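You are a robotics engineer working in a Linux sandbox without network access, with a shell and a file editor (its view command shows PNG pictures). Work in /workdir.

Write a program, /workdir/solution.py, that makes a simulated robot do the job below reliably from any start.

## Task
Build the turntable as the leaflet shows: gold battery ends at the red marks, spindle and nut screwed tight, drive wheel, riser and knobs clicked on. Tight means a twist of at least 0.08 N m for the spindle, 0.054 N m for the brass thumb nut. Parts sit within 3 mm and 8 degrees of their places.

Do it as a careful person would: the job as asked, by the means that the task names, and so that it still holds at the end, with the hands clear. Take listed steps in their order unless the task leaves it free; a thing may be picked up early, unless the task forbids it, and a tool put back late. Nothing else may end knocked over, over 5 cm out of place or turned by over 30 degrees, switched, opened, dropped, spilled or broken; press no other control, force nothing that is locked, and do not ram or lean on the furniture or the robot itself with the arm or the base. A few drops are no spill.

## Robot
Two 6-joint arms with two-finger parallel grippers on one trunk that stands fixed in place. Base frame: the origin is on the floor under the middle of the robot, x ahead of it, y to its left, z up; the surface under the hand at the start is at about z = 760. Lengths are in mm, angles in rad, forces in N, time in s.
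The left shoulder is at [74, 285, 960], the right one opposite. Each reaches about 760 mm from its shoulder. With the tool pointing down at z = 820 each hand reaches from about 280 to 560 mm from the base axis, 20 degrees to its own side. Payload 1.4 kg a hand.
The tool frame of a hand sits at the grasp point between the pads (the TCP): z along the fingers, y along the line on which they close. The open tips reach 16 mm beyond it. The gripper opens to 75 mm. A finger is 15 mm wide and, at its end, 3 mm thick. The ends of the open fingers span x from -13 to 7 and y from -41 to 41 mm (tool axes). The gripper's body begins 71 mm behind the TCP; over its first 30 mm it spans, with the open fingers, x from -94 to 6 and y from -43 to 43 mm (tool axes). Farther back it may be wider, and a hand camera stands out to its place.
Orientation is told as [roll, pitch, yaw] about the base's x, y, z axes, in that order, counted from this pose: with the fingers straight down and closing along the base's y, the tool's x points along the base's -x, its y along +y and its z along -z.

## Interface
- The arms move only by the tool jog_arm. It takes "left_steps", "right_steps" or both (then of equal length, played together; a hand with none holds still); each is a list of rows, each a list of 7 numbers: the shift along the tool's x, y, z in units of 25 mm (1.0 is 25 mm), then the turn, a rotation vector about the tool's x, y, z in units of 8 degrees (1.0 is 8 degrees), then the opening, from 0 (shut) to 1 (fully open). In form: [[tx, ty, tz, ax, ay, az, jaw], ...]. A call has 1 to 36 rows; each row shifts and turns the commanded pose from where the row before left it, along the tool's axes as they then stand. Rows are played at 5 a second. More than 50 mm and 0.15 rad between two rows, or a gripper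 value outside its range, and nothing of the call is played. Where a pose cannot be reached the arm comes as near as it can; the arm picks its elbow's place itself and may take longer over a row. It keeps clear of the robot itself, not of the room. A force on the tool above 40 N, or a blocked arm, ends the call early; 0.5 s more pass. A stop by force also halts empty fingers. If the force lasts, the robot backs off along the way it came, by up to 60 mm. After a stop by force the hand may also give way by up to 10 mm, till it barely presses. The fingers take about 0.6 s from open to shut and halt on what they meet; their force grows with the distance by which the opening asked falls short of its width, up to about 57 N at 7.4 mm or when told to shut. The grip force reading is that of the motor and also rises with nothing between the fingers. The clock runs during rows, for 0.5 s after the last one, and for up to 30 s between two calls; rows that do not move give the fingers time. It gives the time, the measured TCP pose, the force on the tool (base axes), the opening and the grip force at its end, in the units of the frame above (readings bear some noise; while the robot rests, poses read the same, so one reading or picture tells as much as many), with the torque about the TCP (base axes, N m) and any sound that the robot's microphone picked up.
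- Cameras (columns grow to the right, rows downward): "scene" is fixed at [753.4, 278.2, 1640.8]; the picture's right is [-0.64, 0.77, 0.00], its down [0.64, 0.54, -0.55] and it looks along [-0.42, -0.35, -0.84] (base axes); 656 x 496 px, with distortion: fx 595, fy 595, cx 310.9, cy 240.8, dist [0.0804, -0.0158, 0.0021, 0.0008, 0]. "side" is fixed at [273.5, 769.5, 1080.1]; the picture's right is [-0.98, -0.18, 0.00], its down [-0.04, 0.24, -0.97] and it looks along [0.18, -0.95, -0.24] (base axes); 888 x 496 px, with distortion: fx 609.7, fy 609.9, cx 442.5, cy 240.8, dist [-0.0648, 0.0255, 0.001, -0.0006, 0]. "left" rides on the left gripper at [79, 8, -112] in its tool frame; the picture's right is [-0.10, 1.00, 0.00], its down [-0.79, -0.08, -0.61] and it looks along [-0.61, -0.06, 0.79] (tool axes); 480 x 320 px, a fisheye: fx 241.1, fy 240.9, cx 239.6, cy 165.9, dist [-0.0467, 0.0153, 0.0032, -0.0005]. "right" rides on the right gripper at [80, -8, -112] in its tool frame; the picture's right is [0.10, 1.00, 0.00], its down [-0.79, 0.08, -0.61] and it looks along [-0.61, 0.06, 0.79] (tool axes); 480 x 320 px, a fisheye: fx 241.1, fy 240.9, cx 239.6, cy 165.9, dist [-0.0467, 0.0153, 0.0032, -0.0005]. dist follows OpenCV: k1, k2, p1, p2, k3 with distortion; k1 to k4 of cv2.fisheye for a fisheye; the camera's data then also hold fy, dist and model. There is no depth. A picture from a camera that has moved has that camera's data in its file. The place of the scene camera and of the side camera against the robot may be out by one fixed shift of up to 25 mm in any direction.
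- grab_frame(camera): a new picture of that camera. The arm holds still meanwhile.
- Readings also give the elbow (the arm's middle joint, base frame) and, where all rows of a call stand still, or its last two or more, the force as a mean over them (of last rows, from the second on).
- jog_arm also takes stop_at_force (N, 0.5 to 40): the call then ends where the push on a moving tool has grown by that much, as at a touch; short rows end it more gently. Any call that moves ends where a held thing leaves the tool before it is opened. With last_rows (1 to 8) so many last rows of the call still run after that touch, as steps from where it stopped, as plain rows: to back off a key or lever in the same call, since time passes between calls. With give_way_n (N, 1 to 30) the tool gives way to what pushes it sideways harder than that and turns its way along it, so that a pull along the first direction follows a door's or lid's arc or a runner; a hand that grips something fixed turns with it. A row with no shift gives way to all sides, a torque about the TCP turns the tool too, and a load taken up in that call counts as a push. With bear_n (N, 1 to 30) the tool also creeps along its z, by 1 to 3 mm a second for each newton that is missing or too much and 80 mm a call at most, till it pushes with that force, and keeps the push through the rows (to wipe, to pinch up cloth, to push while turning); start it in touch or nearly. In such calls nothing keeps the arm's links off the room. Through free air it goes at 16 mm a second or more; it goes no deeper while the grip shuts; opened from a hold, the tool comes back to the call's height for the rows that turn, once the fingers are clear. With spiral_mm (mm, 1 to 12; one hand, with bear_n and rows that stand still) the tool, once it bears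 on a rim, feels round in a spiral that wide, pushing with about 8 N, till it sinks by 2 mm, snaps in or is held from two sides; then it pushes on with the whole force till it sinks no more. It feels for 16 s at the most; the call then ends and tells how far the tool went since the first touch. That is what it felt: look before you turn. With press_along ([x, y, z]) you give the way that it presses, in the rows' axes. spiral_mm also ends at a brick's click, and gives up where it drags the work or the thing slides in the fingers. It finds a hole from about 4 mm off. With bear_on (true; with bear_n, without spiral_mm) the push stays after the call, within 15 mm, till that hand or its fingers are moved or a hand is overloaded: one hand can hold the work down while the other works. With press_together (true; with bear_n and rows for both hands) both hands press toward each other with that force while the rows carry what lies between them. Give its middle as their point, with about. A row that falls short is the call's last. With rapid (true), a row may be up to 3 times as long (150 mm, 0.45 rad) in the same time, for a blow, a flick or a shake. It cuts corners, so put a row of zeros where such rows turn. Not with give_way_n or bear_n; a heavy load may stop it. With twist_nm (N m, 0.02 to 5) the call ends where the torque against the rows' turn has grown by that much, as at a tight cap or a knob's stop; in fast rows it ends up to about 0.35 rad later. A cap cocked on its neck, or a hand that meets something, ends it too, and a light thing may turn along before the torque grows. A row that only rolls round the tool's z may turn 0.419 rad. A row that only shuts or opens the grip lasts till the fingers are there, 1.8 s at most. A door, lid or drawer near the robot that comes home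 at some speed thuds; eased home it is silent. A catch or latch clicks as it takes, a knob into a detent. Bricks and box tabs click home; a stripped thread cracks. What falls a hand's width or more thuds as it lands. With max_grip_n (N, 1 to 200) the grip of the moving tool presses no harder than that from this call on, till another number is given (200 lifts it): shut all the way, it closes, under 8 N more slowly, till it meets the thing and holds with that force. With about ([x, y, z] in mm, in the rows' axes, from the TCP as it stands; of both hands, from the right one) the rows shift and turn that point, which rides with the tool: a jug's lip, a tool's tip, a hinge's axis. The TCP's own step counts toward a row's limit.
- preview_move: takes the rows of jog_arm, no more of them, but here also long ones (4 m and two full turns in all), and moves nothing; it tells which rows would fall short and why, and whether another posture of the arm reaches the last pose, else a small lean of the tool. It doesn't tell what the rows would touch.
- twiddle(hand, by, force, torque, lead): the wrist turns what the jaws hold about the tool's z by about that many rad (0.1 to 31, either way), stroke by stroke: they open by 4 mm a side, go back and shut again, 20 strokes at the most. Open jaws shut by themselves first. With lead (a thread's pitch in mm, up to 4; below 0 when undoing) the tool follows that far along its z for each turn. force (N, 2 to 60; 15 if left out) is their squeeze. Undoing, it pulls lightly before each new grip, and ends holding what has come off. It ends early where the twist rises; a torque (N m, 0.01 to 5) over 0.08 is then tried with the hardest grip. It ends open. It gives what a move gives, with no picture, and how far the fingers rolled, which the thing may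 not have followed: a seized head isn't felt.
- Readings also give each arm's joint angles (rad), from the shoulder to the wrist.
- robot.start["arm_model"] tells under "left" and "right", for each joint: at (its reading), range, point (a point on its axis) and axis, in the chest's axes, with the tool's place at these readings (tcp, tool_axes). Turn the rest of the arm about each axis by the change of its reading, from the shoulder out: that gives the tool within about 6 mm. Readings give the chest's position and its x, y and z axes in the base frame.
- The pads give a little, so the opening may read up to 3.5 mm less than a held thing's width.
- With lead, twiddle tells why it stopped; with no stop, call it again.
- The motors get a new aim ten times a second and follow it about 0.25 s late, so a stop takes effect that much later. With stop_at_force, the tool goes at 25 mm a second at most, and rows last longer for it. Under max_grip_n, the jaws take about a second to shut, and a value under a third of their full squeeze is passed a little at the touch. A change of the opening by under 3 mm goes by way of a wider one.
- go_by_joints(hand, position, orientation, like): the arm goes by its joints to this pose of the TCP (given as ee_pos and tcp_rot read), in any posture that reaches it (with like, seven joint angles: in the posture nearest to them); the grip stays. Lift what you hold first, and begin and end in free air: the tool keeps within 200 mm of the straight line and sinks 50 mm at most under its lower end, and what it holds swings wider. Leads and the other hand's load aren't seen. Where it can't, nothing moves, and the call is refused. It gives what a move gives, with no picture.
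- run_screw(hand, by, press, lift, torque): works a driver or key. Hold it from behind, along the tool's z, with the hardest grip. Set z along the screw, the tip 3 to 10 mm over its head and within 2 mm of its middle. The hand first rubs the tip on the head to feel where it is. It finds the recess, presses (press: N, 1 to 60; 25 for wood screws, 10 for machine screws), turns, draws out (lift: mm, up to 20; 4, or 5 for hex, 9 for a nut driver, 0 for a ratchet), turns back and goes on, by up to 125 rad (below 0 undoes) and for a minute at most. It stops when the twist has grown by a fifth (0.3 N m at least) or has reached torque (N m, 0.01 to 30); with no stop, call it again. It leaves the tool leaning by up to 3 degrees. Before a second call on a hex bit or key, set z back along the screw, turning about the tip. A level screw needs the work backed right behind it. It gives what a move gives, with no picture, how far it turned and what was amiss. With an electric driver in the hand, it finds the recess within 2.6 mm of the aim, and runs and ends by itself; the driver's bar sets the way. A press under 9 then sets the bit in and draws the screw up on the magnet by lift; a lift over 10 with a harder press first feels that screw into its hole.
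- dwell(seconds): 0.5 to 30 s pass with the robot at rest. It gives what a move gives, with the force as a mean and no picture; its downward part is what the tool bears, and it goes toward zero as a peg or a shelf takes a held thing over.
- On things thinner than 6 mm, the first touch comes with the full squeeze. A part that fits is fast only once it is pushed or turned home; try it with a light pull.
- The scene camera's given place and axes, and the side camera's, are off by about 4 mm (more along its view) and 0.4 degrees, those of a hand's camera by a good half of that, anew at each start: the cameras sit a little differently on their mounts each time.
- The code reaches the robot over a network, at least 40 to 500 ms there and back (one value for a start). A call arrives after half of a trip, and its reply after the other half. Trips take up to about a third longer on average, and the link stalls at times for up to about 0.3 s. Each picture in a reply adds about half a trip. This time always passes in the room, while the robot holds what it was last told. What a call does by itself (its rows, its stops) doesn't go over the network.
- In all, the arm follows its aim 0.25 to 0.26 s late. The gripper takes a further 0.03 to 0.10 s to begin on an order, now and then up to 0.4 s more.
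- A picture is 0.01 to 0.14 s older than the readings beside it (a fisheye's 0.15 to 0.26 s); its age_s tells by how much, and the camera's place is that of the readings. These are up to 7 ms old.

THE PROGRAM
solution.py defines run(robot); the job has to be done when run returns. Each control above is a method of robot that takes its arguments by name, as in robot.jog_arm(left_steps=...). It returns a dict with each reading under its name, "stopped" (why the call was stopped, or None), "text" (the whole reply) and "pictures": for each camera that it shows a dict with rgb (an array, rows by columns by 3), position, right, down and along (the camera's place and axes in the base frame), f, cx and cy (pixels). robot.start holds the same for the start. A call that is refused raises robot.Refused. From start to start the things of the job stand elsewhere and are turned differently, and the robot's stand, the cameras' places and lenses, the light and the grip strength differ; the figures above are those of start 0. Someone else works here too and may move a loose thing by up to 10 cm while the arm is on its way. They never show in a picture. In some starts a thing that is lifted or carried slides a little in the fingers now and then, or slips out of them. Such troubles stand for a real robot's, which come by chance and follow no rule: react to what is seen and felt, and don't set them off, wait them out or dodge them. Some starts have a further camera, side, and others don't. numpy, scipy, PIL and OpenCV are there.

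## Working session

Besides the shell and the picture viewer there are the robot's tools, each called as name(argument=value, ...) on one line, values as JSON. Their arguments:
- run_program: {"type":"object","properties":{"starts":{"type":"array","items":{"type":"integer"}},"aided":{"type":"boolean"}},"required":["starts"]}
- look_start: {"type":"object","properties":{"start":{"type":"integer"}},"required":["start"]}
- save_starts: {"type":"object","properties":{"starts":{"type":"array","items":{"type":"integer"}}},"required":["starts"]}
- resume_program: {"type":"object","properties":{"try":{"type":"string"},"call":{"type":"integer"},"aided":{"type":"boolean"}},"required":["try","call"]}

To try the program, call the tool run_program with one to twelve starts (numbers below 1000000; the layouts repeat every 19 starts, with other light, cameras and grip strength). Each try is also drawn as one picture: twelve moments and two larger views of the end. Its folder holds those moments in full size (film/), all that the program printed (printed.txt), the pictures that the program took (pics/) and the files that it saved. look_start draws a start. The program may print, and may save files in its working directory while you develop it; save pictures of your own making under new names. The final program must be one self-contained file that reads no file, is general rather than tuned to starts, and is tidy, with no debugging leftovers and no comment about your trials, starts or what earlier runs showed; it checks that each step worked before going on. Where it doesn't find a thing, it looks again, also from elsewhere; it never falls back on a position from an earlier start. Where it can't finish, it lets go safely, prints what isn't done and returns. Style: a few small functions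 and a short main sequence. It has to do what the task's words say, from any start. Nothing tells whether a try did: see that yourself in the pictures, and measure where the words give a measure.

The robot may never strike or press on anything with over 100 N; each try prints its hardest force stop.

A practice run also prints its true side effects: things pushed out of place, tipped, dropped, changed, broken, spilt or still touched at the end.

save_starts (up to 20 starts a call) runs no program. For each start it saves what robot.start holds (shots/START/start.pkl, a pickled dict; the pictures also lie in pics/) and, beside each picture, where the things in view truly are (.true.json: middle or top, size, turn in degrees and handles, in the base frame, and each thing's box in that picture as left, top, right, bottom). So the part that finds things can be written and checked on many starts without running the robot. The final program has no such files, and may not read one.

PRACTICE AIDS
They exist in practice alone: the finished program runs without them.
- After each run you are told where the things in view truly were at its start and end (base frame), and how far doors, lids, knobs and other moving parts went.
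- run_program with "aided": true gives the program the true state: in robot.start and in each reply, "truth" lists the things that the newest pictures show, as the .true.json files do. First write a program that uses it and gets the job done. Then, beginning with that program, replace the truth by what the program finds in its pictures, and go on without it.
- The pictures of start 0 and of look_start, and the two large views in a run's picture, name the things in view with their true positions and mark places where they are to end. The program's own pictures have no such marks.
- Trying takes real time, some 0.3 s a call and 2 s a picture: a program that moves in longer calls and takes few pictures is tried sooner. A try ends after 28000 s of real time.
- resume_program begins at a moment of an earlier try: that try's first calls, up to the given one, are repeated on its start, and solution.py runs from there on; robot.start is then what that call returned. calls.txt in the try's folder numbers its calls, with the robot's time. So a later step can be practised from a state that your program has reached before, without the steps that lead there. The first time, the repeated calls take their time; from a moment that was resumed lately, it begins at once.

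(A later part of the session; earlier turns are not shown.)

```bash
cd /workdir; ls; ls src dev | head -120; wc -l src/*.py solution.py; cat src/g_work.py
```

```text
dev
pics
runs
shots
solution.py
src
start0
tile.py
v
dev:
P.pkl
__pycache__
ba.py
build.py
cam.py
cv.py
dc.py
dl.py
dv.py
ed.py
harness.py
kin.py
kin0.py
lb.py
logwrap.py
mkbench.py
model0.py
n.sh
ov.py
p1.py
p2.py
p3.py
p4.py
p5.py
p6.py
pt.py
q.py
shares.py
simple.py
single_026.py
single_032.py
single_033.py
single_036.py
sol_base.py
sol_dev.py
sol_drop.py
sp.py
sv.py
t1.py
t10.py
t100.py
t101.py
t11.py
t12.py
t13.py
t14.py
t15.py
t16.py
t17.py
t18.py
t19.py
t2.py
t20.py
t21.py
t22.py
t23.py
t3.py
t30.py
t31.py
t32.py
t4.py
t40.py
t41.py
t42.py
t43.py
t44.py
t45.py
t46.py
t47.py
t48.py
t49.py
t5.py
t50.py
t51.py
t52.py
t53.py
t54.py
t55.py
t56.py
t57.py
t58.py
t6.py
t60.py
t61.py
t62.py
t63.py
t64.py
t65.py
t66.py
t67.py
t7.py
t70.py
t8.py
t80.py
t81.py
t82.py
t83.py
t84.py
t85.py
t86.py
t87.py
t88.py
t89.py
t9.py
t90.py
t91.py
t92.py
t93.py
t94.py
t95.py
t96.py
t97.py
t98.py
t99.py
views12.pkl

src:
__pycache__
a_geometry.py
   226 src/a_geometry.py
   217 src/b_vision.py
   158 src/c_kit.py
   260 src/d_arm.py
   310 src/e_bench.py
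   170 src/f_plan.py
   388 src/g_work.py
  1718 solution.py
  3447 total
from f_plan import *


# ---------------------------------------------------------------- handling

GRIP, PUSHES = 25, {"loose": 4, "screw": 8, "snug": 8, "click": 15}
PITCH, THREAD_TURNS, TWIST, HELD_BACK = 1.25, 6, 0.12, np.radians(1.6)


def close_on(arm, width, force=GRIP):
    arm.shut(force)
    expect(abs(arm.gap - width + 1.3) < 2.7, "the fingers missed it")


def grasp(bench, arm, part, hold, just_found):
    """Take hold of the part, and see how it then sits between the fingers."""
    _, hold, arm.opening = roomiest_grip(bench, arm, part, hold)
    arm.heard = ""
    travel(bench, arm, over(bench, part.frame @ hold))
    expect(spot(bench, bench.look(arm), part, 12) or just_found, "it is not where it was seen")
    arm.glide(raised(over(bench, part.frame @ hold), -6), raised(part.frame @ hold, 1))
    arm.settle(part.frame @ hold, PAD, 1.0, 0.9)
    part.misses.append(part.frame)
    close_on(arm, part.width_in(hold))
    part.misses = []
    picture, across = bench.look(arm), arm.frame[:3, 1]
    part.frame = pose(across * (across @ (arm.frame - part.frame @ hold)[:3, 3])) @ part.frame
    spot(bench, picture, part, 2.5)
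    part.ride_on(arm)
    slip, axis = twist_between(inverse(hold), part.local), hold[2, :3]
    part.local = nudged(inverse(hold), np.r_[slip[:3] * (1, 0, 1), slip[4] * Y + axis * (axis @ slip[3:])])


def lift(bench, arm, part):
    arm.burden, part.turns = part.weight, 0
    arm.glide(over(bench, arm.frame))


def check_hold(bench, arm, part, frame):
    """See that the part is still in the fingers, and so that the hand has room to bring it to that pose; gives the picture."""
    picture, body = bench.look(arm), make_hand(round(arm.gap), True)
    expect(arm.gap > 3 and spot_in_hand(bench, picture, part), "it has slipped")
    expect(clearance(body, frame @ inverse(part.local), bench.obstacles(), 1) > 0, "it has turned in the fingers")
    return picture


def approach(arm, part, frame):
    """Bring the held part to 4 mm over a pose, from where the shoulder alone lowers it onto that."""
    tool, foot = frame @ inverse(part.local), part.local[:3, 3]
    joints = arm.solve(tool)
    joints[1] += 4 / arm.levers(foot)[2, 1]
    arm.glide(arm.tool(joints))
    arm.settle(arm.tool(joints), foot, 1.5, 2)


def dip(arm, part, mouth):
    """Lower the held part through the mouth of its site; gives where it gets to from there."""
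    tool, foot = mouth @ inverse(part.local), part.local[:3, 3]
    arm.settle(tool, foot, np.inf, 0.45)
    entered = arm.joints - np.eye(6)[1] * ((part.frame - mouth)[2, 3] + 1.5) / arm.levers(foot)[2, 1]
    onward = arm.line(tool, raised(tool, -3.5), 2) - arm.solve(tool)
    arm.follow(np.vstack([np.linspace(arm.joints, entered, 4)[1:], entered + onward]))
    return (part.frame - mouth)[:3, 3]


def rub(arm, part, mouth):
    """Push the held part down and round, harder with each circle, till it drops into the mouth or slides off.

    A part that lies gets only the lightest circle, as it would turn between the pads."""
    rest, levers = arm.joints, arm.levers(part.local[:3, 3])
    circle = np.array([apply(spin(Z, angle), X) for angle in range(45, 361, 45)])
    for force in (0.7, 1.5, 2.2, 2.8) if part.site[2, 2] > 0.5 else (0.7,):
        arm.play(rest + (force * circle + (arm.burden - 5) * Z) @ levers / STIFFNESS)
        reached = (part.frame - mouth)[:3, 3]
        note("  rub", reached)
        if reached[2] < -2.5 or np.hypot(*reached[:2]) > 4:
            return


def sink(bench, arm, part):
    """Lower the held part straight into its site as far as it goes freely; gives the height that is left."""
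    left, aim = bench.misfit(part)[1], np.inf
    while 0 < aim and 1 < left < aim + 4:
        aim = max(left - 14, -2)
        arm.glide(raised(arm.frame, aim - left), stride=4)
        left = bench.misfit(part)[1]
    return left


def goes_in(bench, arm, part, least):
    """Whether the held part is so far past the mouth of its site and, unless a thread holds it up, sinks on from there."""
    below = bench.entered(part) and bench.misfit(part)[1] < part.depth - least
    return below and (part.joint == "screw" or sink(bench, arm, part) < part.depth - 3.5 and bench.entered(part))


def insert(bench, arm, part, seat):
    """Take the held part into its site. Where it meets the rim, try where the way in is then most likely."""
    travel(bench, arm, raised(bench.base.frame @ seat @ inverse(part.local), part.depth + 16))
    check_hold(bench, arm, part, bench.base.frame @ seat)
    offsets, drift = shifts_within(4, 4, 0, 0.25)[:, :3, 3], 0
    chances = np.exp(-((offsets ** 2).sum(1) + (offsets @ arm.frame[:3, 1]) ** 2) / 5)
    for attempt in range(14):
        approach(arm, part, raised(bench.base.frame @ seat, part.depth))
        check_hold(bench, arm, part, bench.base.frame @ seat)
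        aim = offsets[chances.argmax()] - drift
        mouth = pose(aim + part.depth * Z) @ bench.base.frame @ seat
        reached = dip(arm, part, mouth)
        note("DIP", part, attempt, aim[:2], reached + aim)
        if goes_in(bench, arm, part, 2):
            return
        if part.name != "battery":
            rub(arm, part, mouth)
            if goes_in(bench, arm, part, 1.3):
                return
        chances *= 1 - 0.7 * np.exp(-((offsets - aim - reached)[:, :2] ** 2).sum(1) / 2)
        drift = 0.6 * drift + 0.4 * reached.clip(-3, 3) * (1, 1, 0)
        arm.glide(raised(arm.frame, part.depth + 4 - bench.misfit(part)[1]))
    raise Mishap("it does not go in")


def push_home(bench, arm, part):
    """Push the held part till it clicks or is at its height."""
    left = np.inf
    for force in np.array([1, 1.5, 2]) * PUSHES[part.joint]:
        sink(bench, arm, part)
        arm.press(force)
        left = min(left, bench.misfit(part)[1])
        note("PRESSED", np.array(bench.misfit(part)))
        if "snap" in arm.heard or (part.joint != "click" and left < 1.5):
            return
    expect(left < (1 if part.joint == "click" else 2.5), "it does not go home")


def swing(bench, arm, part, tool):
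    """The first and last turn about the part's axis, in degrees and clockwise, that the tool can go through."""
    obstacles, angles = bench.obstacles(part), [0, -10]
    for step in (10, -10) * 19:
        angle = max(angles) + step if step > 0 else min(angles) + step
        if len(angles) < 21 and effort(arm, tool(angle)) < EASY + effort(arm, tool(0)):
            angles += [angle] * int(crowding(tool(angle), part.width + MARGIN, obstacles) < 2)
    return max(angles), min(angles)


def arc(arm, tool, start, end):
    """Joint angles that take the tool from one turn to the other."""
    return arm.solve(np.array([tool(angle) for angle in np.linspace(start, end, 2 + int(abs(end - start) / 7.3))[1:]]))


def stroke(arm, tool, start, end):
    """Turn the part in one go; tells whether a rising twist has stopped that."""
    try:
        arm.follow(arc(arm, tool, start, end), 4, twist_nm=TWIST)
    except Mishap:
        return True
    return False


def tighten(arm, tool, start, end):
    """Turn the part by small steps; tells whether it has come to hold the wrist back with about 0.2 N m."""
    for angle in np.arange(start, max(start - 70, end), -2.5):
        arm.follow(arm.solve(np.array([tool(angle - 2), tool(angle - 2.5)])), 8)
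        note("PROBE", angle, np.degrees(arm.aim - arm.joints), arm.gap, arm.reply[arm.side + "_finger_force"], arm.reply[arm.side + "_wrist_torque"][2])
        if (arm.joints - arm.aim)[5] > HELD_BACK:
            return True
    return False


def screw(bench, arm, part, hold):
    """Turn the held part clockwise, stroke by stroke, to the end of its thread; then tighten it in a new and firmer grip."""
    arm.press(PUSHES["screw"])
    seat, grip = pose(part.site[:3, 3], Z * turn_of(part.frame)[2]), inverse(part.local)
    angle, stopped, stops = 0, False, 0

    def tool(angle):
        return pose(bench.base.frame[:3, 3]) @ spin(Z, angle) @ on_thread(seat) @ grip

    def on_thread(frame):
        return raised(frame, PITCH * max(THREAD_TURNS - part.turns, 0))

    first, last = swing(bench, arm, part, tool)
    note("swing", first, last, bench.misfit(part)[1])
    while not (stopped and part.turns > THREAD_TURNS - 0.3 and tighten(arm, tool, angle, last)):
        expect("crack" not in arm.heard and stops < 5, "its thread does not run")
        stopped = not stopped and (stroke(arm, tool, angle, last) or part.turns > THREAD_TURNS + 0.3)
        reached = np.degrees(turn_of(arm.frame @ inverse(tool((angle + last) / 2)))[2]) + (angle + last) / 2
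        part.turns += (angle - reached) / 360
        note("STROKE", part.turns, reached, (arm.frame - tool(reached))[:3, 3], np.degrees(arm.aim - arm.joints))
        angle, grip, stops = first, hold, stops + stopped
        arm.open(part.width + MARGIN + 4)
        arm.follow(arc(arm, tool, reached, first))
        part.carrier, part.local = bench.base, on_thread(part.site)
        bench.look(arm)
        arm.settle(tool(first), PAD, 1.5, 1.5)
        close_on(arm, part.width, GRIP + 10 * stopped)


def looks_bare(picture, part, place):
    """Whether the picture shows nothing but the mat round a place, as far as the held part lets it."""
    points = place + shifts_within(10, 10, 0, 1)[:, :3, 3] * (part.size + 8) / 14
    shown = picture.shows(picture.pixels(points)) & np.isinf(picture.trace([part], points)[0])
    return (shown & (evidence(picture, points, GREEN, (SLATE, WHITE, BLACK)) > 0)).sum() < 70


def set_down(bench, arm, part, frame):
    """Lower the held part onto the mat, turned as in `frame`, at the nearest place that proves bare."""
    foot = np.r_[apply(frame, part.middle)[:2], apply(frame, part.points)[:, 2].min()]
    for place in itertools.islice(free_places(bench, part, foot), 30):
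        rest = pose(place - foot) @ frame
        tool = rest @ inverse(part.local)
        if np.isfinite(arm.strain(tool) + crowding(raised(tool, 2), round(arm.gap) + MARGIN, bench.obstacles())):
            travel(bench, arm, raised(tool, 30))
            if looks_bare(check_hold(bench, arm, part, rest), part, place):
                arm.glide(raised(rest @ inverse(part.local), -1.5), stride=4)
                return release(bench, arm, part, None, rest)
    raise Mishap("there is no room to set it down")


def release(bench, arm, part, carrier, local):
    arm.open(arm.gap + 1.5 + MARGIN / 2)
    part.carrier, part.local = carrier, local
    arm.glide(over(bench, arm.frame))


def seated(bench, picture, part):
    """Whether the picture shows the part in its site, and not higher up."""
    site, play = bench.base.frame @ part.site, 0.3 if part.site[2, 2] > 0.5 else 1
    home, high = (confirm(bench, part, raised(site, height), [picture], doubt((play, play, 2.5), 1), 12) for height in (0, 5))
    match, frame = high if high[0] > home[0] + 0.05 else home
    x, y, z = (frame - site)[:3, 3]
    note("  seated", part, match, (frame - site)[:3, 3])
    return match > 0.75 * LIKELY and np.hypot(x, y) < 3 and z < 2.2 + 2 * play


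def carry(bench, part, just_found):
    """Take the part to its site and fasten it, or to a place from where that can be done."""
    arm, hold, target, seat = plan_leg(bench, part)
    entered = bench.entered(part)
    make_way(bench, arm)
    try:
        grasp(bench, arm, part, hold, just_found)
        if not entered:
            lift(bench, arm, part)
            if target is bench.mat:
                return set_down(bench, arm, part, target.frame @ seat)
            insert(bench, arm, part, seat)
            if part.joint == "screw" and arm.frame[2, 2] > -0.7:
                return release(bench, arm, part, None, raised(bench.base.frame @ seat, 8))
        if part.joint == "screw":
            screw(bench, arm, part, hold)
        else:
            push_home(bench, arm, part)
        release(bench, arm, part, bench.base, part.site)
        expect(seated(bench, bench.look(arm), part), "it does not sit in its site")
    except Mishap:
        arm.failures.append(arm.joints)
        let_go(bench, arm, part)
        raise


def let_go(bench, arm, part):
    """After a mishap, put down what the hand still carries and back off."""
    with contextlib.suppress(Mishap):
        if part.carrier is arm and arm.gap > 1 and not bench.entered(part):
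            return set_down(bench, arm, part, part.frame)
    part.ride_on(None)
    if not arm.opening:
        arm.open(max(arm.gap, part.width) + MARGIN / 2)
    arm.glide(over(bench, arm.frame))


# ---------------------------------------------------------------- the job

HALF_SURVEY = np.array([(-130, 80, 15), (10, 160, 15), (-130, 240, 15), (10, 320, 15), (-90, 400, 15)])
SURVEY = [(10, 0, 15), *HALF_SURVEY, *HALF_SURVEY * (1, -1, 1)]
AROUND = np.array([(70, 70, 0), (-70, 70, 0), (-70, -70, 0), (70, -70, 0)])


def find_kit(robot):
    """Find the mat roughly with all cameras, then exactly with each hand's."""
    arms = [Arm(robot, side) for side in ("left", "right")]
    pictures = [Picture(data) for data in robot.start["pictures"].values()]
    for turn in (0, 0.5, 0.9):
        for arm in arms:
            arm.jump(arm.home - turn * arm.sign * np.eye(6)[0])
        pictures += [Picture(robot.grab_frame(camera=name)["pictures"][name]) for name in robot.start["pictures"]]
        with contextlib.suppress(Mishap):
            bench = Bench(arms, guess_mat(pictures))
            if any([views(bench, [(-20, 40 * arm.sign, 15)], arms=[arm]) for arm in arms[::-1]]):
                return bench
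    raise Mishap("the kit cannot be found")


def make_sure(bench, part, pictures, least):
    """Search the pictures for a part and then look at the find from nearby, adding those pictures; tells whether it is found."""
    if not search(bench, part, pictures, 0.9 * LIKELY):
        return False
    closer = views(bench, [bench.place(part)] * 2, 75)
    pictures += closer
    found = search(bench, part, closer or pictures, least, loyalty=0.3)
    if found and part.even_ended and part.joint == "click":
        along = 100 * (inverse(bench.mat.frame) @ part.frame)[:3, 2] * (1, 1, 0)
        find_hole(bench, part, closer + views(bench, bench.place(part) + [along, -along], 75))
    return found


def take_stock(robot, bench):
    """Find the loose parts: first those that are plain to see and upright, the large ones before the small ones.

    The searches take long, so a short rest after each keeps the link to the robot from lying idle."""
    pictures, doubtful = views(bench, SURVEY), []
    for part in sorted((part for part in bench.parts if part.local is None), key=lambda part: -part.width):
        if not search(bench, part, pictures, PLAIN) or part.frame[2, 2] < 0.999:
            doubtful.append(part)
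        robot.dwell(seconds=0.5)
    for part in doubtful:
        make_sure(bench, part, pictures, LIKELY)


def find(bench, part):
    """Look for a part where it was last known, round there and then everywhere, content with less as the search widens."""
    rounds, pictures = [SURVEY, SURVEY], []
    if part.local is not None:
        last = bench.place(part) * (1, 1, 0) + 20 * Z
        rounds = [last + [25 * X, -35 * X], last + AROUND, *rounds]
    for places, least in zip(rounds, np.linspace(SURE, LIKELY, len(rounds))):
        pictures += views(bench, places)
        if make_sure(bench, part, pictures, least):
            return
    raise Mishap(f"the {part.name}: it cannot be found")


def fit(bench, part):
    """Get a part into its site, finding it anew after each mishap."""
    trouble = None if part.local is not None else "it was not seen"
    for arm in bench.arms:
        arm.failures = []
    for _ in range(12):
        if trouble:
            find(bench, part)
        try:
            trouble = carry(bench, part, just_found=bool(trouble))
        except Mishap as mishap:
            trouble = mishap
        if part.carrier is bench.base:
            return
    raise Mishap(f"the {part.name}: {trouble or 'it cannot be turned the right way'}")


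def look_over(bench, parts):
    """Look at the base, and again from elsewhere while a part is in doubt; gives those that no picture shows in their sites."""
    place = apply(inverse(bench.mat.frame) @ bench.base.frame, (-30, 0, 50))
    for distance in (90, 90, 70, 70, 110, 110):
        for picture in views(bench, [place], distance):
            parts = [part for part in parts if not seated(bench, picture, part)]
        if not parts:
            break
        place = bench.place(parts[0])
    return parts


def assemble(bench, parts):
    """Fit these parts in turn, look them over, and fit anew what is not seen in its site."""
    for _ in range(3):
        for part in parts:
            if part.carrier is not bench.base:
                fit(bench, part)
        amiss = look_over(bench, parts)
        if not amiss:
            return
        for part in amiss:
            part.ride_on(None)
    raise Mishap(f"the {amiss[0].name}: it does not stay in its site")


def run(robot):
    bench = None
    try:
        bench = find_kit(robot)
        take_stock(robot, bench)
        assemble(bench, bench.parts[:11])
        assemble(bench, bench.parts[11:])
        print("The turntable is built.")
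    except (Mishap, robot.Refused) as mishap:
        left = [part.name for part in bench.parts if part.carrier is not bench.base] if bench else ["everything"]
        print(f"Stopped at {mishap}. Not fitted: {', '.join(left)}.")
    if bench:
        with contextlib.suppress(Mishap, robot.Refused):
            make_way(bench)
```

```bash
cd /workdir; cat src/d_arm.py; cat src/c_kit.py
```

```text
from c_kit import *


# ---------------------------------------------------------------- the arms

AXES = np.array([Z, Y, Y, Y, X, Z])
LINKS = np.array([(20, 0, 0), (0, 0, 264), (245, 0, 60), (0, 0, -74), (0, 0, 0), (-44, 0, -166.3)])
LOWEST, HIGHEST = np.radians([(-100, -15, -68, -175, -85, -115), (100, 115, 70, -5, 85, 115)])
STIFFNESS = np.array([80, 80, 80, 10, 10, 10]) * 1000.0
LAG = np.radians([0.44, 0.76, 0.47, 0.35, 0.38, 0.4])
BACKLASH, WINDUP = np.radians([0.12, 0, 0, 0, 0.04, 0.04]), np.array([0.1, 0.09, 0.04, 0.05, 0.05, 0.05])
TRIMMERS = [1, 3, 4]


def forward(joints):
    """The tool's pose, from the shoulder."""
    frame = np.eye(4)
    for axis, link, angle in zip(AXES, LINKS, joints):
        frame = frame @ pose(turn=axis * angle)
        frame[:3, 3] += frame[:3, :3] @ link
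    return frame @ DOWN


def backward(frames):
    """The joint angles for tool poses from the shoulder; the elbow is stretched for those too far away."""
    axes = frames[..., :3, :3] @ DOWN[:3, :3]
    x, y, z = np.moveaxis(frames[..., :3, 3] - axes @ LINKS[5], -1, 0)
    heading = np.arctan2(y, x)
    turned = (axes[..., 0, :] + 1j * axes[..., 1, :]) * np.exp(-1j * heading)[..., None]
    pitch = np.arctan2(turned.real[..., 2], axes[..., 2, 2])
    wrist = z + 1j * (np.hypot(x, y) - LINKS[0, 0]) - LINKS[3, 2] * np.exp(1j * pitch)
    upper, fore = LINKS[1, 2], LINKS[2, 2] + 1j * LINKS[2, 0]
    bend = np.arccos(np.clip((abs(wrist) ** 2 - upper ** 2 - abs(fore) ** 2) / (2 * upper * abs(fore)), -1, 1))
    shoulder, elbow = np.angle(wrist / (upper + abs(fore) * np.exp(1j * bend))), bend - np.angle(fore)
    return np.stack([heading, shoulder, elbow, pitch - shoulder - elbow, -np.arcsin(turned.imag[..., 2].clip(-1, 1)),
                     np.arctan2(turned.imag[..., 0], turned.imag[..., 1])], -1)


def rates(function, values):
    """The twist of a pose for a unit change in each of the values that it depends on."""
    frame = function(values)
    return np.transpose([twist_between(frame, function(values + step)) for step in np.eye(len(values)) * 1e-5]) / 1e-5


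def strides(start, end, stride):
    """Into how many rows a move between two poses is to be cut."""
    twist = twist_between(start, end)
    return int(max(np.linalg.norm(twist[:3]) / stride, np.linalg.norm(twist[3:]) / 0.135)) + 1


@functools.cache
def make_hand(gap, body=False):
    """The gripper at this opening, in the tool's axes: what its own camera sees of it, or its body with the camera."""
    cuts = [(TIP, 5.7, -6, 0, 2.7), (-8, 6.8, -25, 0.7, 6.5), (-18, 6.9, -33.5, 1.2, 9.5),
            (-45, 7.1, -58.5, 2.6, 20.7), (-62, 7.3, -78, 3.5, 26.5)]
    solids = [box((-100, 10), span(0, max(gap + 54, 84)), (-72, -62), BLACK), box((-94, 10), (-43, 43), (-100, -72), BLACK)]
    if body:
        solids += [Tube(32, -200, -100, BLACK, x=-44), box((-14, 70), (-12, 12), (-128, -116), BLACK),
                   Block([(x, y, z) for x, z in ((70, -122), (88, -104), (106, -122), (88, -140)) for y in (-21, 21)], BLACK)]
    else:
        solids += [Block([(x, side * (gap / 2 + y), z) for z, front, back, inner, outer in pair
                          for x in (front, back) for y in (inner, outer)], BLACK)
                   for side in (1, -1) for pair in zip(cuts, cuts[1:])]
    return Thing("hand", solids)


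class Mishap(Exception):
    """A step did not go as it should."""


def expect(condition, complaint):
    if not condition:
        raise Mishap(complaint)


class Arm:
    """One arm. Its readings are off; `error` holds what its camera has shown about that: for each joint
    an offset, a play that changes as it moves and a sag that grows with its angle, and the shoulder's pose."""

    PLAY = np.radians([0.06, 0.06, 0.07, 0.14, 0.14, 0.14])
    FIRST_DOUBT = block_diag(np.diag(np.r_[np.radians([3, 1, 1, 4, 4, 4]), PLAY, [0.003] * 3, 0.02, 0.02, 0.003] ** 2),
                             doubt((35, 35, 12), (0.3, 1.3, 0)))

    def __init__(self, robot, side):
        self.robot, self.side, self.sign = robot, side, 1 if side == "left" else -1
        self.shoulder = np.add(robot.start["chest position"], (60, 300 * self.sign, 0))
        self.home = backward(pose((215, 120 * self.sign, 70)) @ DOWN)
        self.stand = make_stand(pose(-300 * self.sign * Y))
        self.error, self.doubt = np.zeros(24), self.FIRST_DOUBT
        self.heard, self.burden, self.failures = "", 0, []
        self.note(robot.start)
        self.seen_at, self.opening = self.joints, OPEN
        self.mount = self.told_mount = inverse(self.told) @ Picture(robot.start["pictures"][side]).told
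        self.mount_twists = []

    def note(self, reply, aim=None):
        """Take in the readings. They come from the motors, which lead the joints where they pull toward an aim."""
        turn = Rotation.from_euler("xyz", reply[f"{self.side}_tcp_rot"]).as_matrix()
        self.told = pose(reply[f"{self.side}_ee_pos"], turn) @ DOWN
        motors = backward(pose(-self.shoulder) @ self.told)
        self.aim = motors if aim is None else aim
        self.joints = motors - WINDUP * (self.aim - motors) - BACKLASH * np.tanh((self.aim - motors) / np.radians(0.18))
        self.gap, self.reply = reply[f"{self.side}_finger_gap"], reply
        self.heard += str(reply.get("heard", ""))

    # Where the tool truly is.

    @staticmethod
    def gearing(error):
        leverage = np.eye(6)
        leverage[2, 1] = leverage[3, 1:3] = 1
        return np.eye(6) + error[12:18, None] * leverage

    def tool(self, joints, error=None):
        error = self.error if error is None else error
        return nudged(pose(self.shoulder), error[18:]) @ forward(self.gearing(error) @ joints + error[:6] + error[6:12])

    @property
    def frame(self):
        return self.tool(self.joints)

    def solve(self, frames):
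        joints = backward(inverse(nudged(pose(self.shoulder), self.error[18:])) @ frames)
        return (joints - self.error[:6] - self.error[6:12]) @ np.linalg.inv(self.gearing(self.error)).T

    def strain(self, frames):
        """How near the joints come at these tool poses to where a move has failed, or to the ends of their ranges."""
        joints = self.solve(frames)
        slack = np.degrees(np.minimum(joints - LOWEST, HIGHEST - joints).min(-1))
        elbow = np.degrees(joints[..., 2] - LOWEST[2]) + 8
        shunned = sum(4 * np.exp(-12 * ((joints - failure) ** 2).sum(-1)) for failure in self.failures)
        return np.where(slack > 2, (15 / slack.clip(1)) ** 2 + (40 / elbow.clip(1)) ** 2 + shunned, np.inf)

    # The hand's camera.

    def fit_mount(self, data):
        """Find how the camera sits on its mount from where it sees the fingers."""
        picture, hand = Picture(data), make_hand(round(self.gap))
        picture.frame, picture.blind[215:] = self.told_mount, 1
        shifts = shifts_within(8, 8, 8, 2)
        picture.frame = inverse(shifts[Edges(picture, [hand], spacing=4).scores(shifts, 1.5).argmax()]) @ picture.frame
        edges = Edges(picture, [hand])
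        edges.align({picture: doubt(2, 0.2)}, (4, 3, 2))
        if edges.share() > 0.6:
            self.mount_twists.append(twist_between(self.told_mount, picture.frame))
            self.mount = nudged(self.told_mount, np.median(self.mount_twists, axis=0))

    def grab_at_rest(self):
        """The camera's data, taken anew as long as they show that the arm has moved on from its last readings."""
        for _ in range(6):
            data = self.robot.grab_frame(camera=self.side)["pictures"][self.side]
            if np.linalg.norm((self.told @ self.told_mount)[:3, 3] - data["position"]) < 1.5:
                break
            self.note(self.robot.dwell(seconds=0.5), self.aim)
        return data

    def picture(self):
        """A new picture, with the covariance of the pose it is believed to be taken from."""
        data = self.grab_at_rest()
        if self.opening == OPEN and len(self.mount_twists) < 7:
            self.fit_mount(data)
        picture = Picture(data)
        picture.frame = self.mount
        picture.cover(make_hand(round(self.gap)))
        kept = np.ones(24)
        kept[6:12] = 0.8 * np.exp(-2 * np.linalg.norm(self.joints - self.seen_at))
        self.error, self.doubt, self.seen_at = self.error * kept, self.doubt * np.outer(kept, kept), self.joints
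        self.doubt[6:12, 6:12] += np.diag(self.PLAY ** 2 * (1 - kept[6] ** 2))
        picture.frame = self.frame @ self.mount
        self.slopes = rates(lambda error: self.tool(self.joints, error) @ self.mount, self.error)
        return picture, self.slopes @ self.doubt @ self.slopes.T

    def learn(self, camera, before, after):
        """Take in that the last picture put the camera there and narrowed its covariance."""
        gain = self.doubt @ self.slopes.T @ np.linalg.inv(before)
        self.doubt = self.doubt - gain @ (before - after) @ gain.T
        for _ in range(3):
            self.error = self.error + gain @ twist_between(self.frame @ self.mount, camera)

    # Moving.

    def jump(self, joints):
        """Go by the joints to an aim that does not depend on the earlier ones; tells whether the robot could."""
        frame = pose(self.shoulder) @ forward(joints) @ DOWN
        try:
            self.note(self.robot.go_by_joints(hand=self.side, position=frame[:3, 3].tolist(),
                                              orientation=Rotation.from_matrix(frame[:3, :3]).as_euler("xyz").tolist(),
                                              like=self.reply[f"{self.side}_joint angles"]), joints)
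        except self.robot.Refused:
            return False
        return True

    def play(self, path, then_shut=False, **options):
        """Aim at each of these joint angles in turn, five a second, with more in between where they are far apart."""
        aims = [self.aim]
        for aim in np.clip(path, LOWEST - 0.05, HIGHEST + 0.05):
            aims += list(np.linspace(aims[-1], aim, 1 + strides(forward(aims[-1]), forward(aim), 40))[1:])
        steps = [inverse(forward(start)) @ forward(end) for start, end in zip(aims, aims[1:])]
        rows = [np.r_[step[:3, 3] / 25, np.degrees(turn_of(step)) / 8, self.opening / OPEN].tolist() for step in steps]
        if then_shut:
            self.opening, rows = 0, [*rows, [0] * 7]
        for first in range(0, len(rows), 36):
            reply = self.robot.jog_arm(**{f"{self.side}_steps": rows[first:first + 36]}, **options)
            trouble = reply["stopped"] or next((key for key in reply if "out of reach" in key), None)
            self.note(reply, None if trouble else aims[-1])
            if trouble:
                self.jump(self.joints)
                raise Mishap(trouble)

    def follow(self, path, force=0, **options):
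        """Take the joints along a path, each aimed ahead by the lag that its friction causes, pushing down with a force."""
        aims = path + LAG * np.clip(np.diff([self.joints, *path], axis=0) / np.radians(0.1), -1, 1)
        self.play(aims + [self.bend(joints, force) for joints in path], **options)

    def line(self, start, end, stride=8):
        """Joint angles along the straight line between two tool poses."""
        parts = np.linspace(0, 1, 1 + strides(start, end, stride))[1:]
        return self.solve(np.array([nudged(start, part * twist_between(start, end)) for part in parts]))

    def glide(self, *frames, stride=8):
        self.follow(np.vstack([self.line(start, end, stride) for start, end in zip((self.frame, *frames), frames)]))

    def levers(self, point, joints=None):
        """How far a point of the tool moves for a unit turn of each joint."""
        return rates(lambda angles: self.tool(angles) @ pose(point), self.joints if joints is None else joints)[:3]

    def bend(self, joints, force):
        """How far the aim must lie beyond the joints for the pads to bear their burden and push down with this force."""
        return (self.burden - force) * self.levers(PAD, joints)[2] / STIFFNESS if force != self.burden else np.zeros(6)

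    def settle(self, frame, point, upright, level):
        """Trim the shoulder and the wrist till a point of the tool is within so many mm of where `frame` has it."""
        stuck, bend = np.zeros(6), self.bend(self.joints, 0)
        for _ in range(7):
            levers, step, before = self.levers(point)[:, TRIMMERS], np.zeros(6), self.joints
            turns = np.linalg.solve(levers, apply(frame, point) - apply(self.frame, point))
            step[TRIMMERS] = turns * (abs(turns) * np.linalg.norm(levers, axis=0) > (upright, level, level))
            if not step.any() or stuck.max() > 3:
                return
            stuck *= np.sign(step) == np.sign(self.aim - bend - before)
            aim = np.where(step, before + bend + step + np.sign(step) * LAG * (1 + 0.4 * stuck), self.aim)
            if not self.jump(aim):
                self.play([aim])
            stuck += (self.joints - before) * np.sign(step) < abs(step) / 2

    def press(self, force):
        """Push straight down from where the tool rests with this force, or as hard as the robot allows, and let up again."""
        rest, bend = self.joints, self.bend(self.joints, force)
        with contextlib.suppress(Mishap):
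            self.play(rest + np.outer([0.25, 0.5, 0.75, 1, 1, 1], bend))
            self.play(self.joints + np.outer([0.5, 0], bend))
        expect(self.gap > 5, "it has slipped")

    def open(self, gap):
        """Let up every push and open the fingers."""
        self.opening, self.burden = min(gap, OPEN), 0
        self.play([self.joints] * 2, max_grip_n=200)

    def shut(self, force):
        self.play([self.joints], then_shut=True, max_grip_n=force)
from b_vision import *


# ---------------------------------------------------------------- the kit

TABLE_TOP, MAT_TOP, FLOOR, SHAFT = 760, 9, 19, 8
MAT_HALF = np.array([118.5, 348, 0])
LYING, DOWN = spin(Y, 90), spin(Y, 180)
TIP, PAD, OPEN = 16, 12 * Z, 75
ROLLER_STANDS = [pose((81.5, y, 22.5)) @ LYING for y in (-142, -198, -254, -310)]
BATTERY_STANDS = [pose((-72.7, y, 18.7)) @ LYING for y in (-141, -193)]


def forks(frame, foot, top, apart, colour):
    """The two notched uprights that carry a roller's axle."""
    return [box(span(x, 2.6), ys, zs, colour, frame) for x in (apart, -apart) for ys, zs in
            (((-5.8, 5.8), (foot, top - 5.5)), ((2.7, 5.8), (top - 5.5, top)), ((-5.8, -2.7), (top - 5.5, top)))]


def cradle(x, y, foot, top, apart, colour):
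    """The four ribs that hold a battery."""
    return [box(span(x + along, 5.5), span(y + aside, 2.6), (foot, top), colour)
            for along in (18, -18) for aside in (apart, -apart)]


def make_room(frame):
    """The table, the leaflet's easel behind the mat and the far corners, where other things may stand."""
    easel = [(x + 0.55 * z, y, z) for x in (150, 300) for y in (-340, 340) for z in (0, 330)]
    corners = [box((50, 300), (460 * side, 600 * side), (0, 40), WOOD) for side in (1, -1)]
    return Thing("room", [box((-300, 300), (-600, 600), (-30, 0), WOOD), Block(easel, WHITE), *corners], frame)


def make_stand(frame):
    """The beam that carries the arms and their feet, from the point between the shoulders."""
    feet = [Tube(50, -98, 50, BLACK, y=y) for y in (300, -300)]
    return Thing("stand", [box((-100, 100), (-440, 440), (-180, -98), BLACK), *feet], frame)


def make_mat(frame):
    solids = [box(span(-0.35, 236), span(0, 696), (8, MAT_TOP), GREEN),
              box(span(-0.35, 238), span(0, 698), (0, 8), WOOD),
              box(span(7.7, 12), span(-312, 47), (MAT_TOP, 18), WOOD),
              Tube(7.9, 11, 22, WOOD, 4.1, 7.4, -252), Tube(7.9, MAT_TOP, 11, WOOD, 0, 7.4, -252)]
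    solids += [Tube(6, MAT_TOP, 17, WOOD, x=-92.2, y=y) for y in (140, 195)]
    for stand in ROLLER_STANDS:
        solids += forks(pose(stand[:3, 3] * (1, 1, 0)), MAT_TOP, 27, 7.5, WOOD)
    for stand in BATTERY_STANDS:
        x, y = stand[:2, 3]
        solids += cradle(x, y, MAT_TOP, 17, 10, WOOD)
        solids += [box(span(x + along, 5.5), span(y, 20), (MAT_TOP, 11.5), WOOD) for along in (18, -18)]
    return Thing("mat", solids, frame)


def make_base(frame):
    solids = [Tube(85.8, 14.1, 28.9, CHALK, 82.8), Tube(83.8, 15, FLOOR, WHITE),
              box((-120, -84), (-47.9, 47.9), (14.1, 27.6), WHITE),
              Tube(10.7, FLOOR, 30.5, BRASS, 5), Tube(15.3, FLOOR, 24.8, BLACK, 12.4, x=60),
              box(span(-50, 9.6), span(0, 47.4), (FLOOR, 26.2), BLACK)]
    for side in (1, -1):
        solids += [Tube(5.3, FLOOR, FLOOR + 0.1, RED, x=-19 * side, y=54 * side),
                   Tube(2.7, 27.6, 38.1, STEEL, x=-101, y=24 * side), *cradle(0, 36 * side, FLOOR, 26.4, 9, BLACK)]
        solids += [box(span(x, 1), span(36 * side, 10), (FLOOR, 33.5), CHALK) for x in (26.2, -26.2)]
    for angle in (45, 135, 225, 315):
        solids += forks(spin(Z, angle) @ pose(58 * X), FLOOR, 39.8, 7.1, BLACK)
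    return Thing("base", solids, frame)


class Part(Thing):
    """A part, built round its own z, with its `site` on the base and the `depth` by which it goes in there.

    It is gripped across `width`: a part that stands with the fingertips down to `grip` over its foot,
    a part that lies (`grip` is None) at its middle. Further grips, by its ends or its shaft, only serve to get it
    out of a tight spot. Some parts come on a `stand` on the mat."""

    def __init__(self, name, solids, site, depth, width, grip=None, stand=None, joint="loose", weight=0):
        super().__init__(name, solids, None)
        self.site, self.depth, self.width, self.stand, self.joint, self.weight = site, depth, width, stand, joint, weight
        self.points, self.turns, self.misses = np.vstack([solid.points for solid in solids]), 0, []
        self.middle = (self.points[:, 2].min() + self.points[:, 2].max()) / 2 * Z
        self.bulk, self.size = np.percentile(np.linalg.norm(self.points - self.middle, axis=1), (50, 100))
        self.area = ConvexHull(self.points).area / 4
        self.even_ended, self.flip = abs(self.centres - self.middle).max() < 0.1, pose(2 * self.middle) @ DOWN
        turns = [spin(Z, angle) for angle in range(0, 360, 10)]
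        grips = [self.grip_at(grip, angle) for angle in range(-180, 180, 5)]
        if self.even_ended and joint != "click":
            turns += [turn @ self.flip for turn in turns]
        if name == "board":
            turns, grips = turns[:1], grips + [spin(Z, 180) @ each for each in grips]
        self.proper_grips = len(grips)
        grips += [pose(self.middle) @ spin(X, angle) @ pose(-PAD) for angle in (90, -90)]
        if name == "spindle":
            grips += [pose(z * Z) @ spin(Y, angle) @ pose(-PAD) for z in (32, 50) for angle in range(0, 360, 15)]
        self.holds = np.array(turns) @ np.array(grips)[:, None]

    def ghost(self, frame):
        return Thing(self.name, self.solids, frame)

    def alike(self, frame, other, reach):
        """Whether the part's axis points about the same way in two poses, with its middle no further apart than `reach`."""
        cosine = frame[:3, 2] @ other[:3, 2]
        return (abs(cosine) if self.even_ended else cosine) > 0.94 and np.linalg.norm(apply(frame - other, self.middle)) < reach

    def width_in(self, hold):
        if abs(hold[2, 1]) > 0.5:
            return round(np.ptp(self.points[:, 2]))
        return SHAFT if self.name == "spindle" and apply(hold, PAD)[2] > 28 else self.width

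    def grip_at(self, grip, angle):
        """The tool's pose on the part when it is tilted by this angle about the line between its pads."""
        aside = np.clip((45 - (45 - angle) % 90) / 11, -2.3, 2.3)
        tool = spin(Y, 180 - angle) @ pose(-PAD - aside * X)
        if grip is None:
            return tool
        corners = apply(tool, [(-6, 0, TIP), (6.5, 0, TIP)])[:, 2]
        held = self.points[abs(np.hypot(*self.points.T[:2]) - self.width / 2) < 1, 2]
        waist = (held.min() + held.max()) / 2
        return raised(tool, np.interp(abs(angle), (60, 90, 120), (grip - corners.min(), waist, 2 * waist - grip - corners.max())))

    def resting(self, tilt):
        """The part's pose when it is tilted by so many degrees and touches a flat ground, its middle over the origin."""
        frame = spin(Y, tilt) @ pose(-self.middle)
        return raised(frame, -apply(frame, self.points)[:, 2].min())

    def stable_tilts(self):
        """The tilts at which it stays on a flat ground, as far as they look different."""
        furthest = {"board": 359, "platter": 0}.get(self.name, 90 if self.even_ended else 180)
        heights = [apply(self.resting(tilt), self.middle)[2] for tilt in range(-1, furthest + 2)]
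        return [tilt for tilt in range(furthest + 1) if not tilt or heights[tilt + 1] < min(heights[tilt], heights[tilt + 2])]


def make_parts():
    """The parts in the leaflet's order."""
    roller = [Tube(10.8, -4.1, 4.1, ORANGE), Tube(1.6, -13, 13, STEEL)]
    battery = [Tube(6.7, -24.2, 10.6, BLACK), Tube(6.7, 10.6, 24.2, BRASS)]
    board = [box(span(0, 1.6), span(0, 39.6), (0, 25.6), PINE), box((-4.2, 0), (-13.2, -4.8), (10, 21.5), BLUE),
             box((-2.4, 0), (3.5, 15), (11.2, 19.8), BLACK), box((-0.9, 0.9), (-17.3, 17.3), (0, 5.5), GILT)]
    motor = [Tube(11.7, 0, 15.6, STEEL), Tube(11.8, 2.3, 5.6, RED), Tube(11.7, 15.6, 15.7, POLISH), Tube(1.3, 15.6, 25, STEEL)]
    wheel = [Tube(14.6, 0, 9.4, BLACK), Tube(9.9, -0.1, 9.5, YELLOW)]
    spindle = [Tube(10, 10.7, 20.9, STEEL), Tube(10, 20.9, 21, POLISH), Tube(3.9, 0, 60, STEEL)]
    bearing = [Tube(10.8, 0, 7, STEEL, 4), Tube(9, -0.1, 7.1, RED, 6)]
    platter = [Tube(78.7, 0, 13.6, SLATE), Tube(19.6, 13.6, 25.6, BLACK, 4.2)]
    nut = [Tube(11.9, 0.1, 11.9, BRONZE, 4.2), Tube(11.85, 0, 12, BRASS, 4.25)]
    knob = [Tube(8.8, 0.1, 14.5, LEAD), Tube(8.75, 0, 14.6, GREY)]
    riser = [Tube(24.5, 0, 35, WHITE), Tube(21.9, 30, 35.1, SLATE)]
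    return [*(Part("roller", roller, spin(Z, angle) @ pose((58, 0, 37)) @ LYING, 12.5, 22, stand=stand)
              for angle, stand in zip((45, 135, 315, 225), ROLLER_STANDS)),
            *(Part("battery", battery, spin(Z, angle) @ pose((0, -36, 26)) @ LYING, 14.5, 14, stand=stand, joint="snug")
              for angle, stand in zip((180, 0), BATTERY_STANDS)),
            Part("board", board, pose((-50, 0, 20)), 7, 40, 12, pose((7.5, -312, 11)), "snug"),
            Part("motor", motor, pose((60, 0, FLOOR)), 6, 24, 8, joint="snug"),
            Part("wheel", wheel, pose((60, 0, 36)), 8, 30, 2, joint="click"),
            Part("spindle", spindle, pose(20 * Z), 11, 21, 14, joint="screw"),
            Part("bearing", bearing, pose(41.5 * Z), 38.5, 22, 0.5, pose((-92.2, 140, 17))),
            Part("platter", platter, pose(39 * Z), 30, 40, 16, weight=1),
            Part("washer", [Tube(9.8, 0, 4, BLUE, 4)], pose(65 * Z), 15, 20, 0.5, pose((-92.2, 195, 17))),
            Part("nut", nut, pose(70 * Z), 10, 24, 3, joint="screw"),
            *(Part("knob", knob, pose((-101, y, 30)), 8, 19, 4, joint="click") for y in (24, -24)),
            Part("riser", riser, pose(53 * Z), 12, 49, 18, joint="click")]
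```

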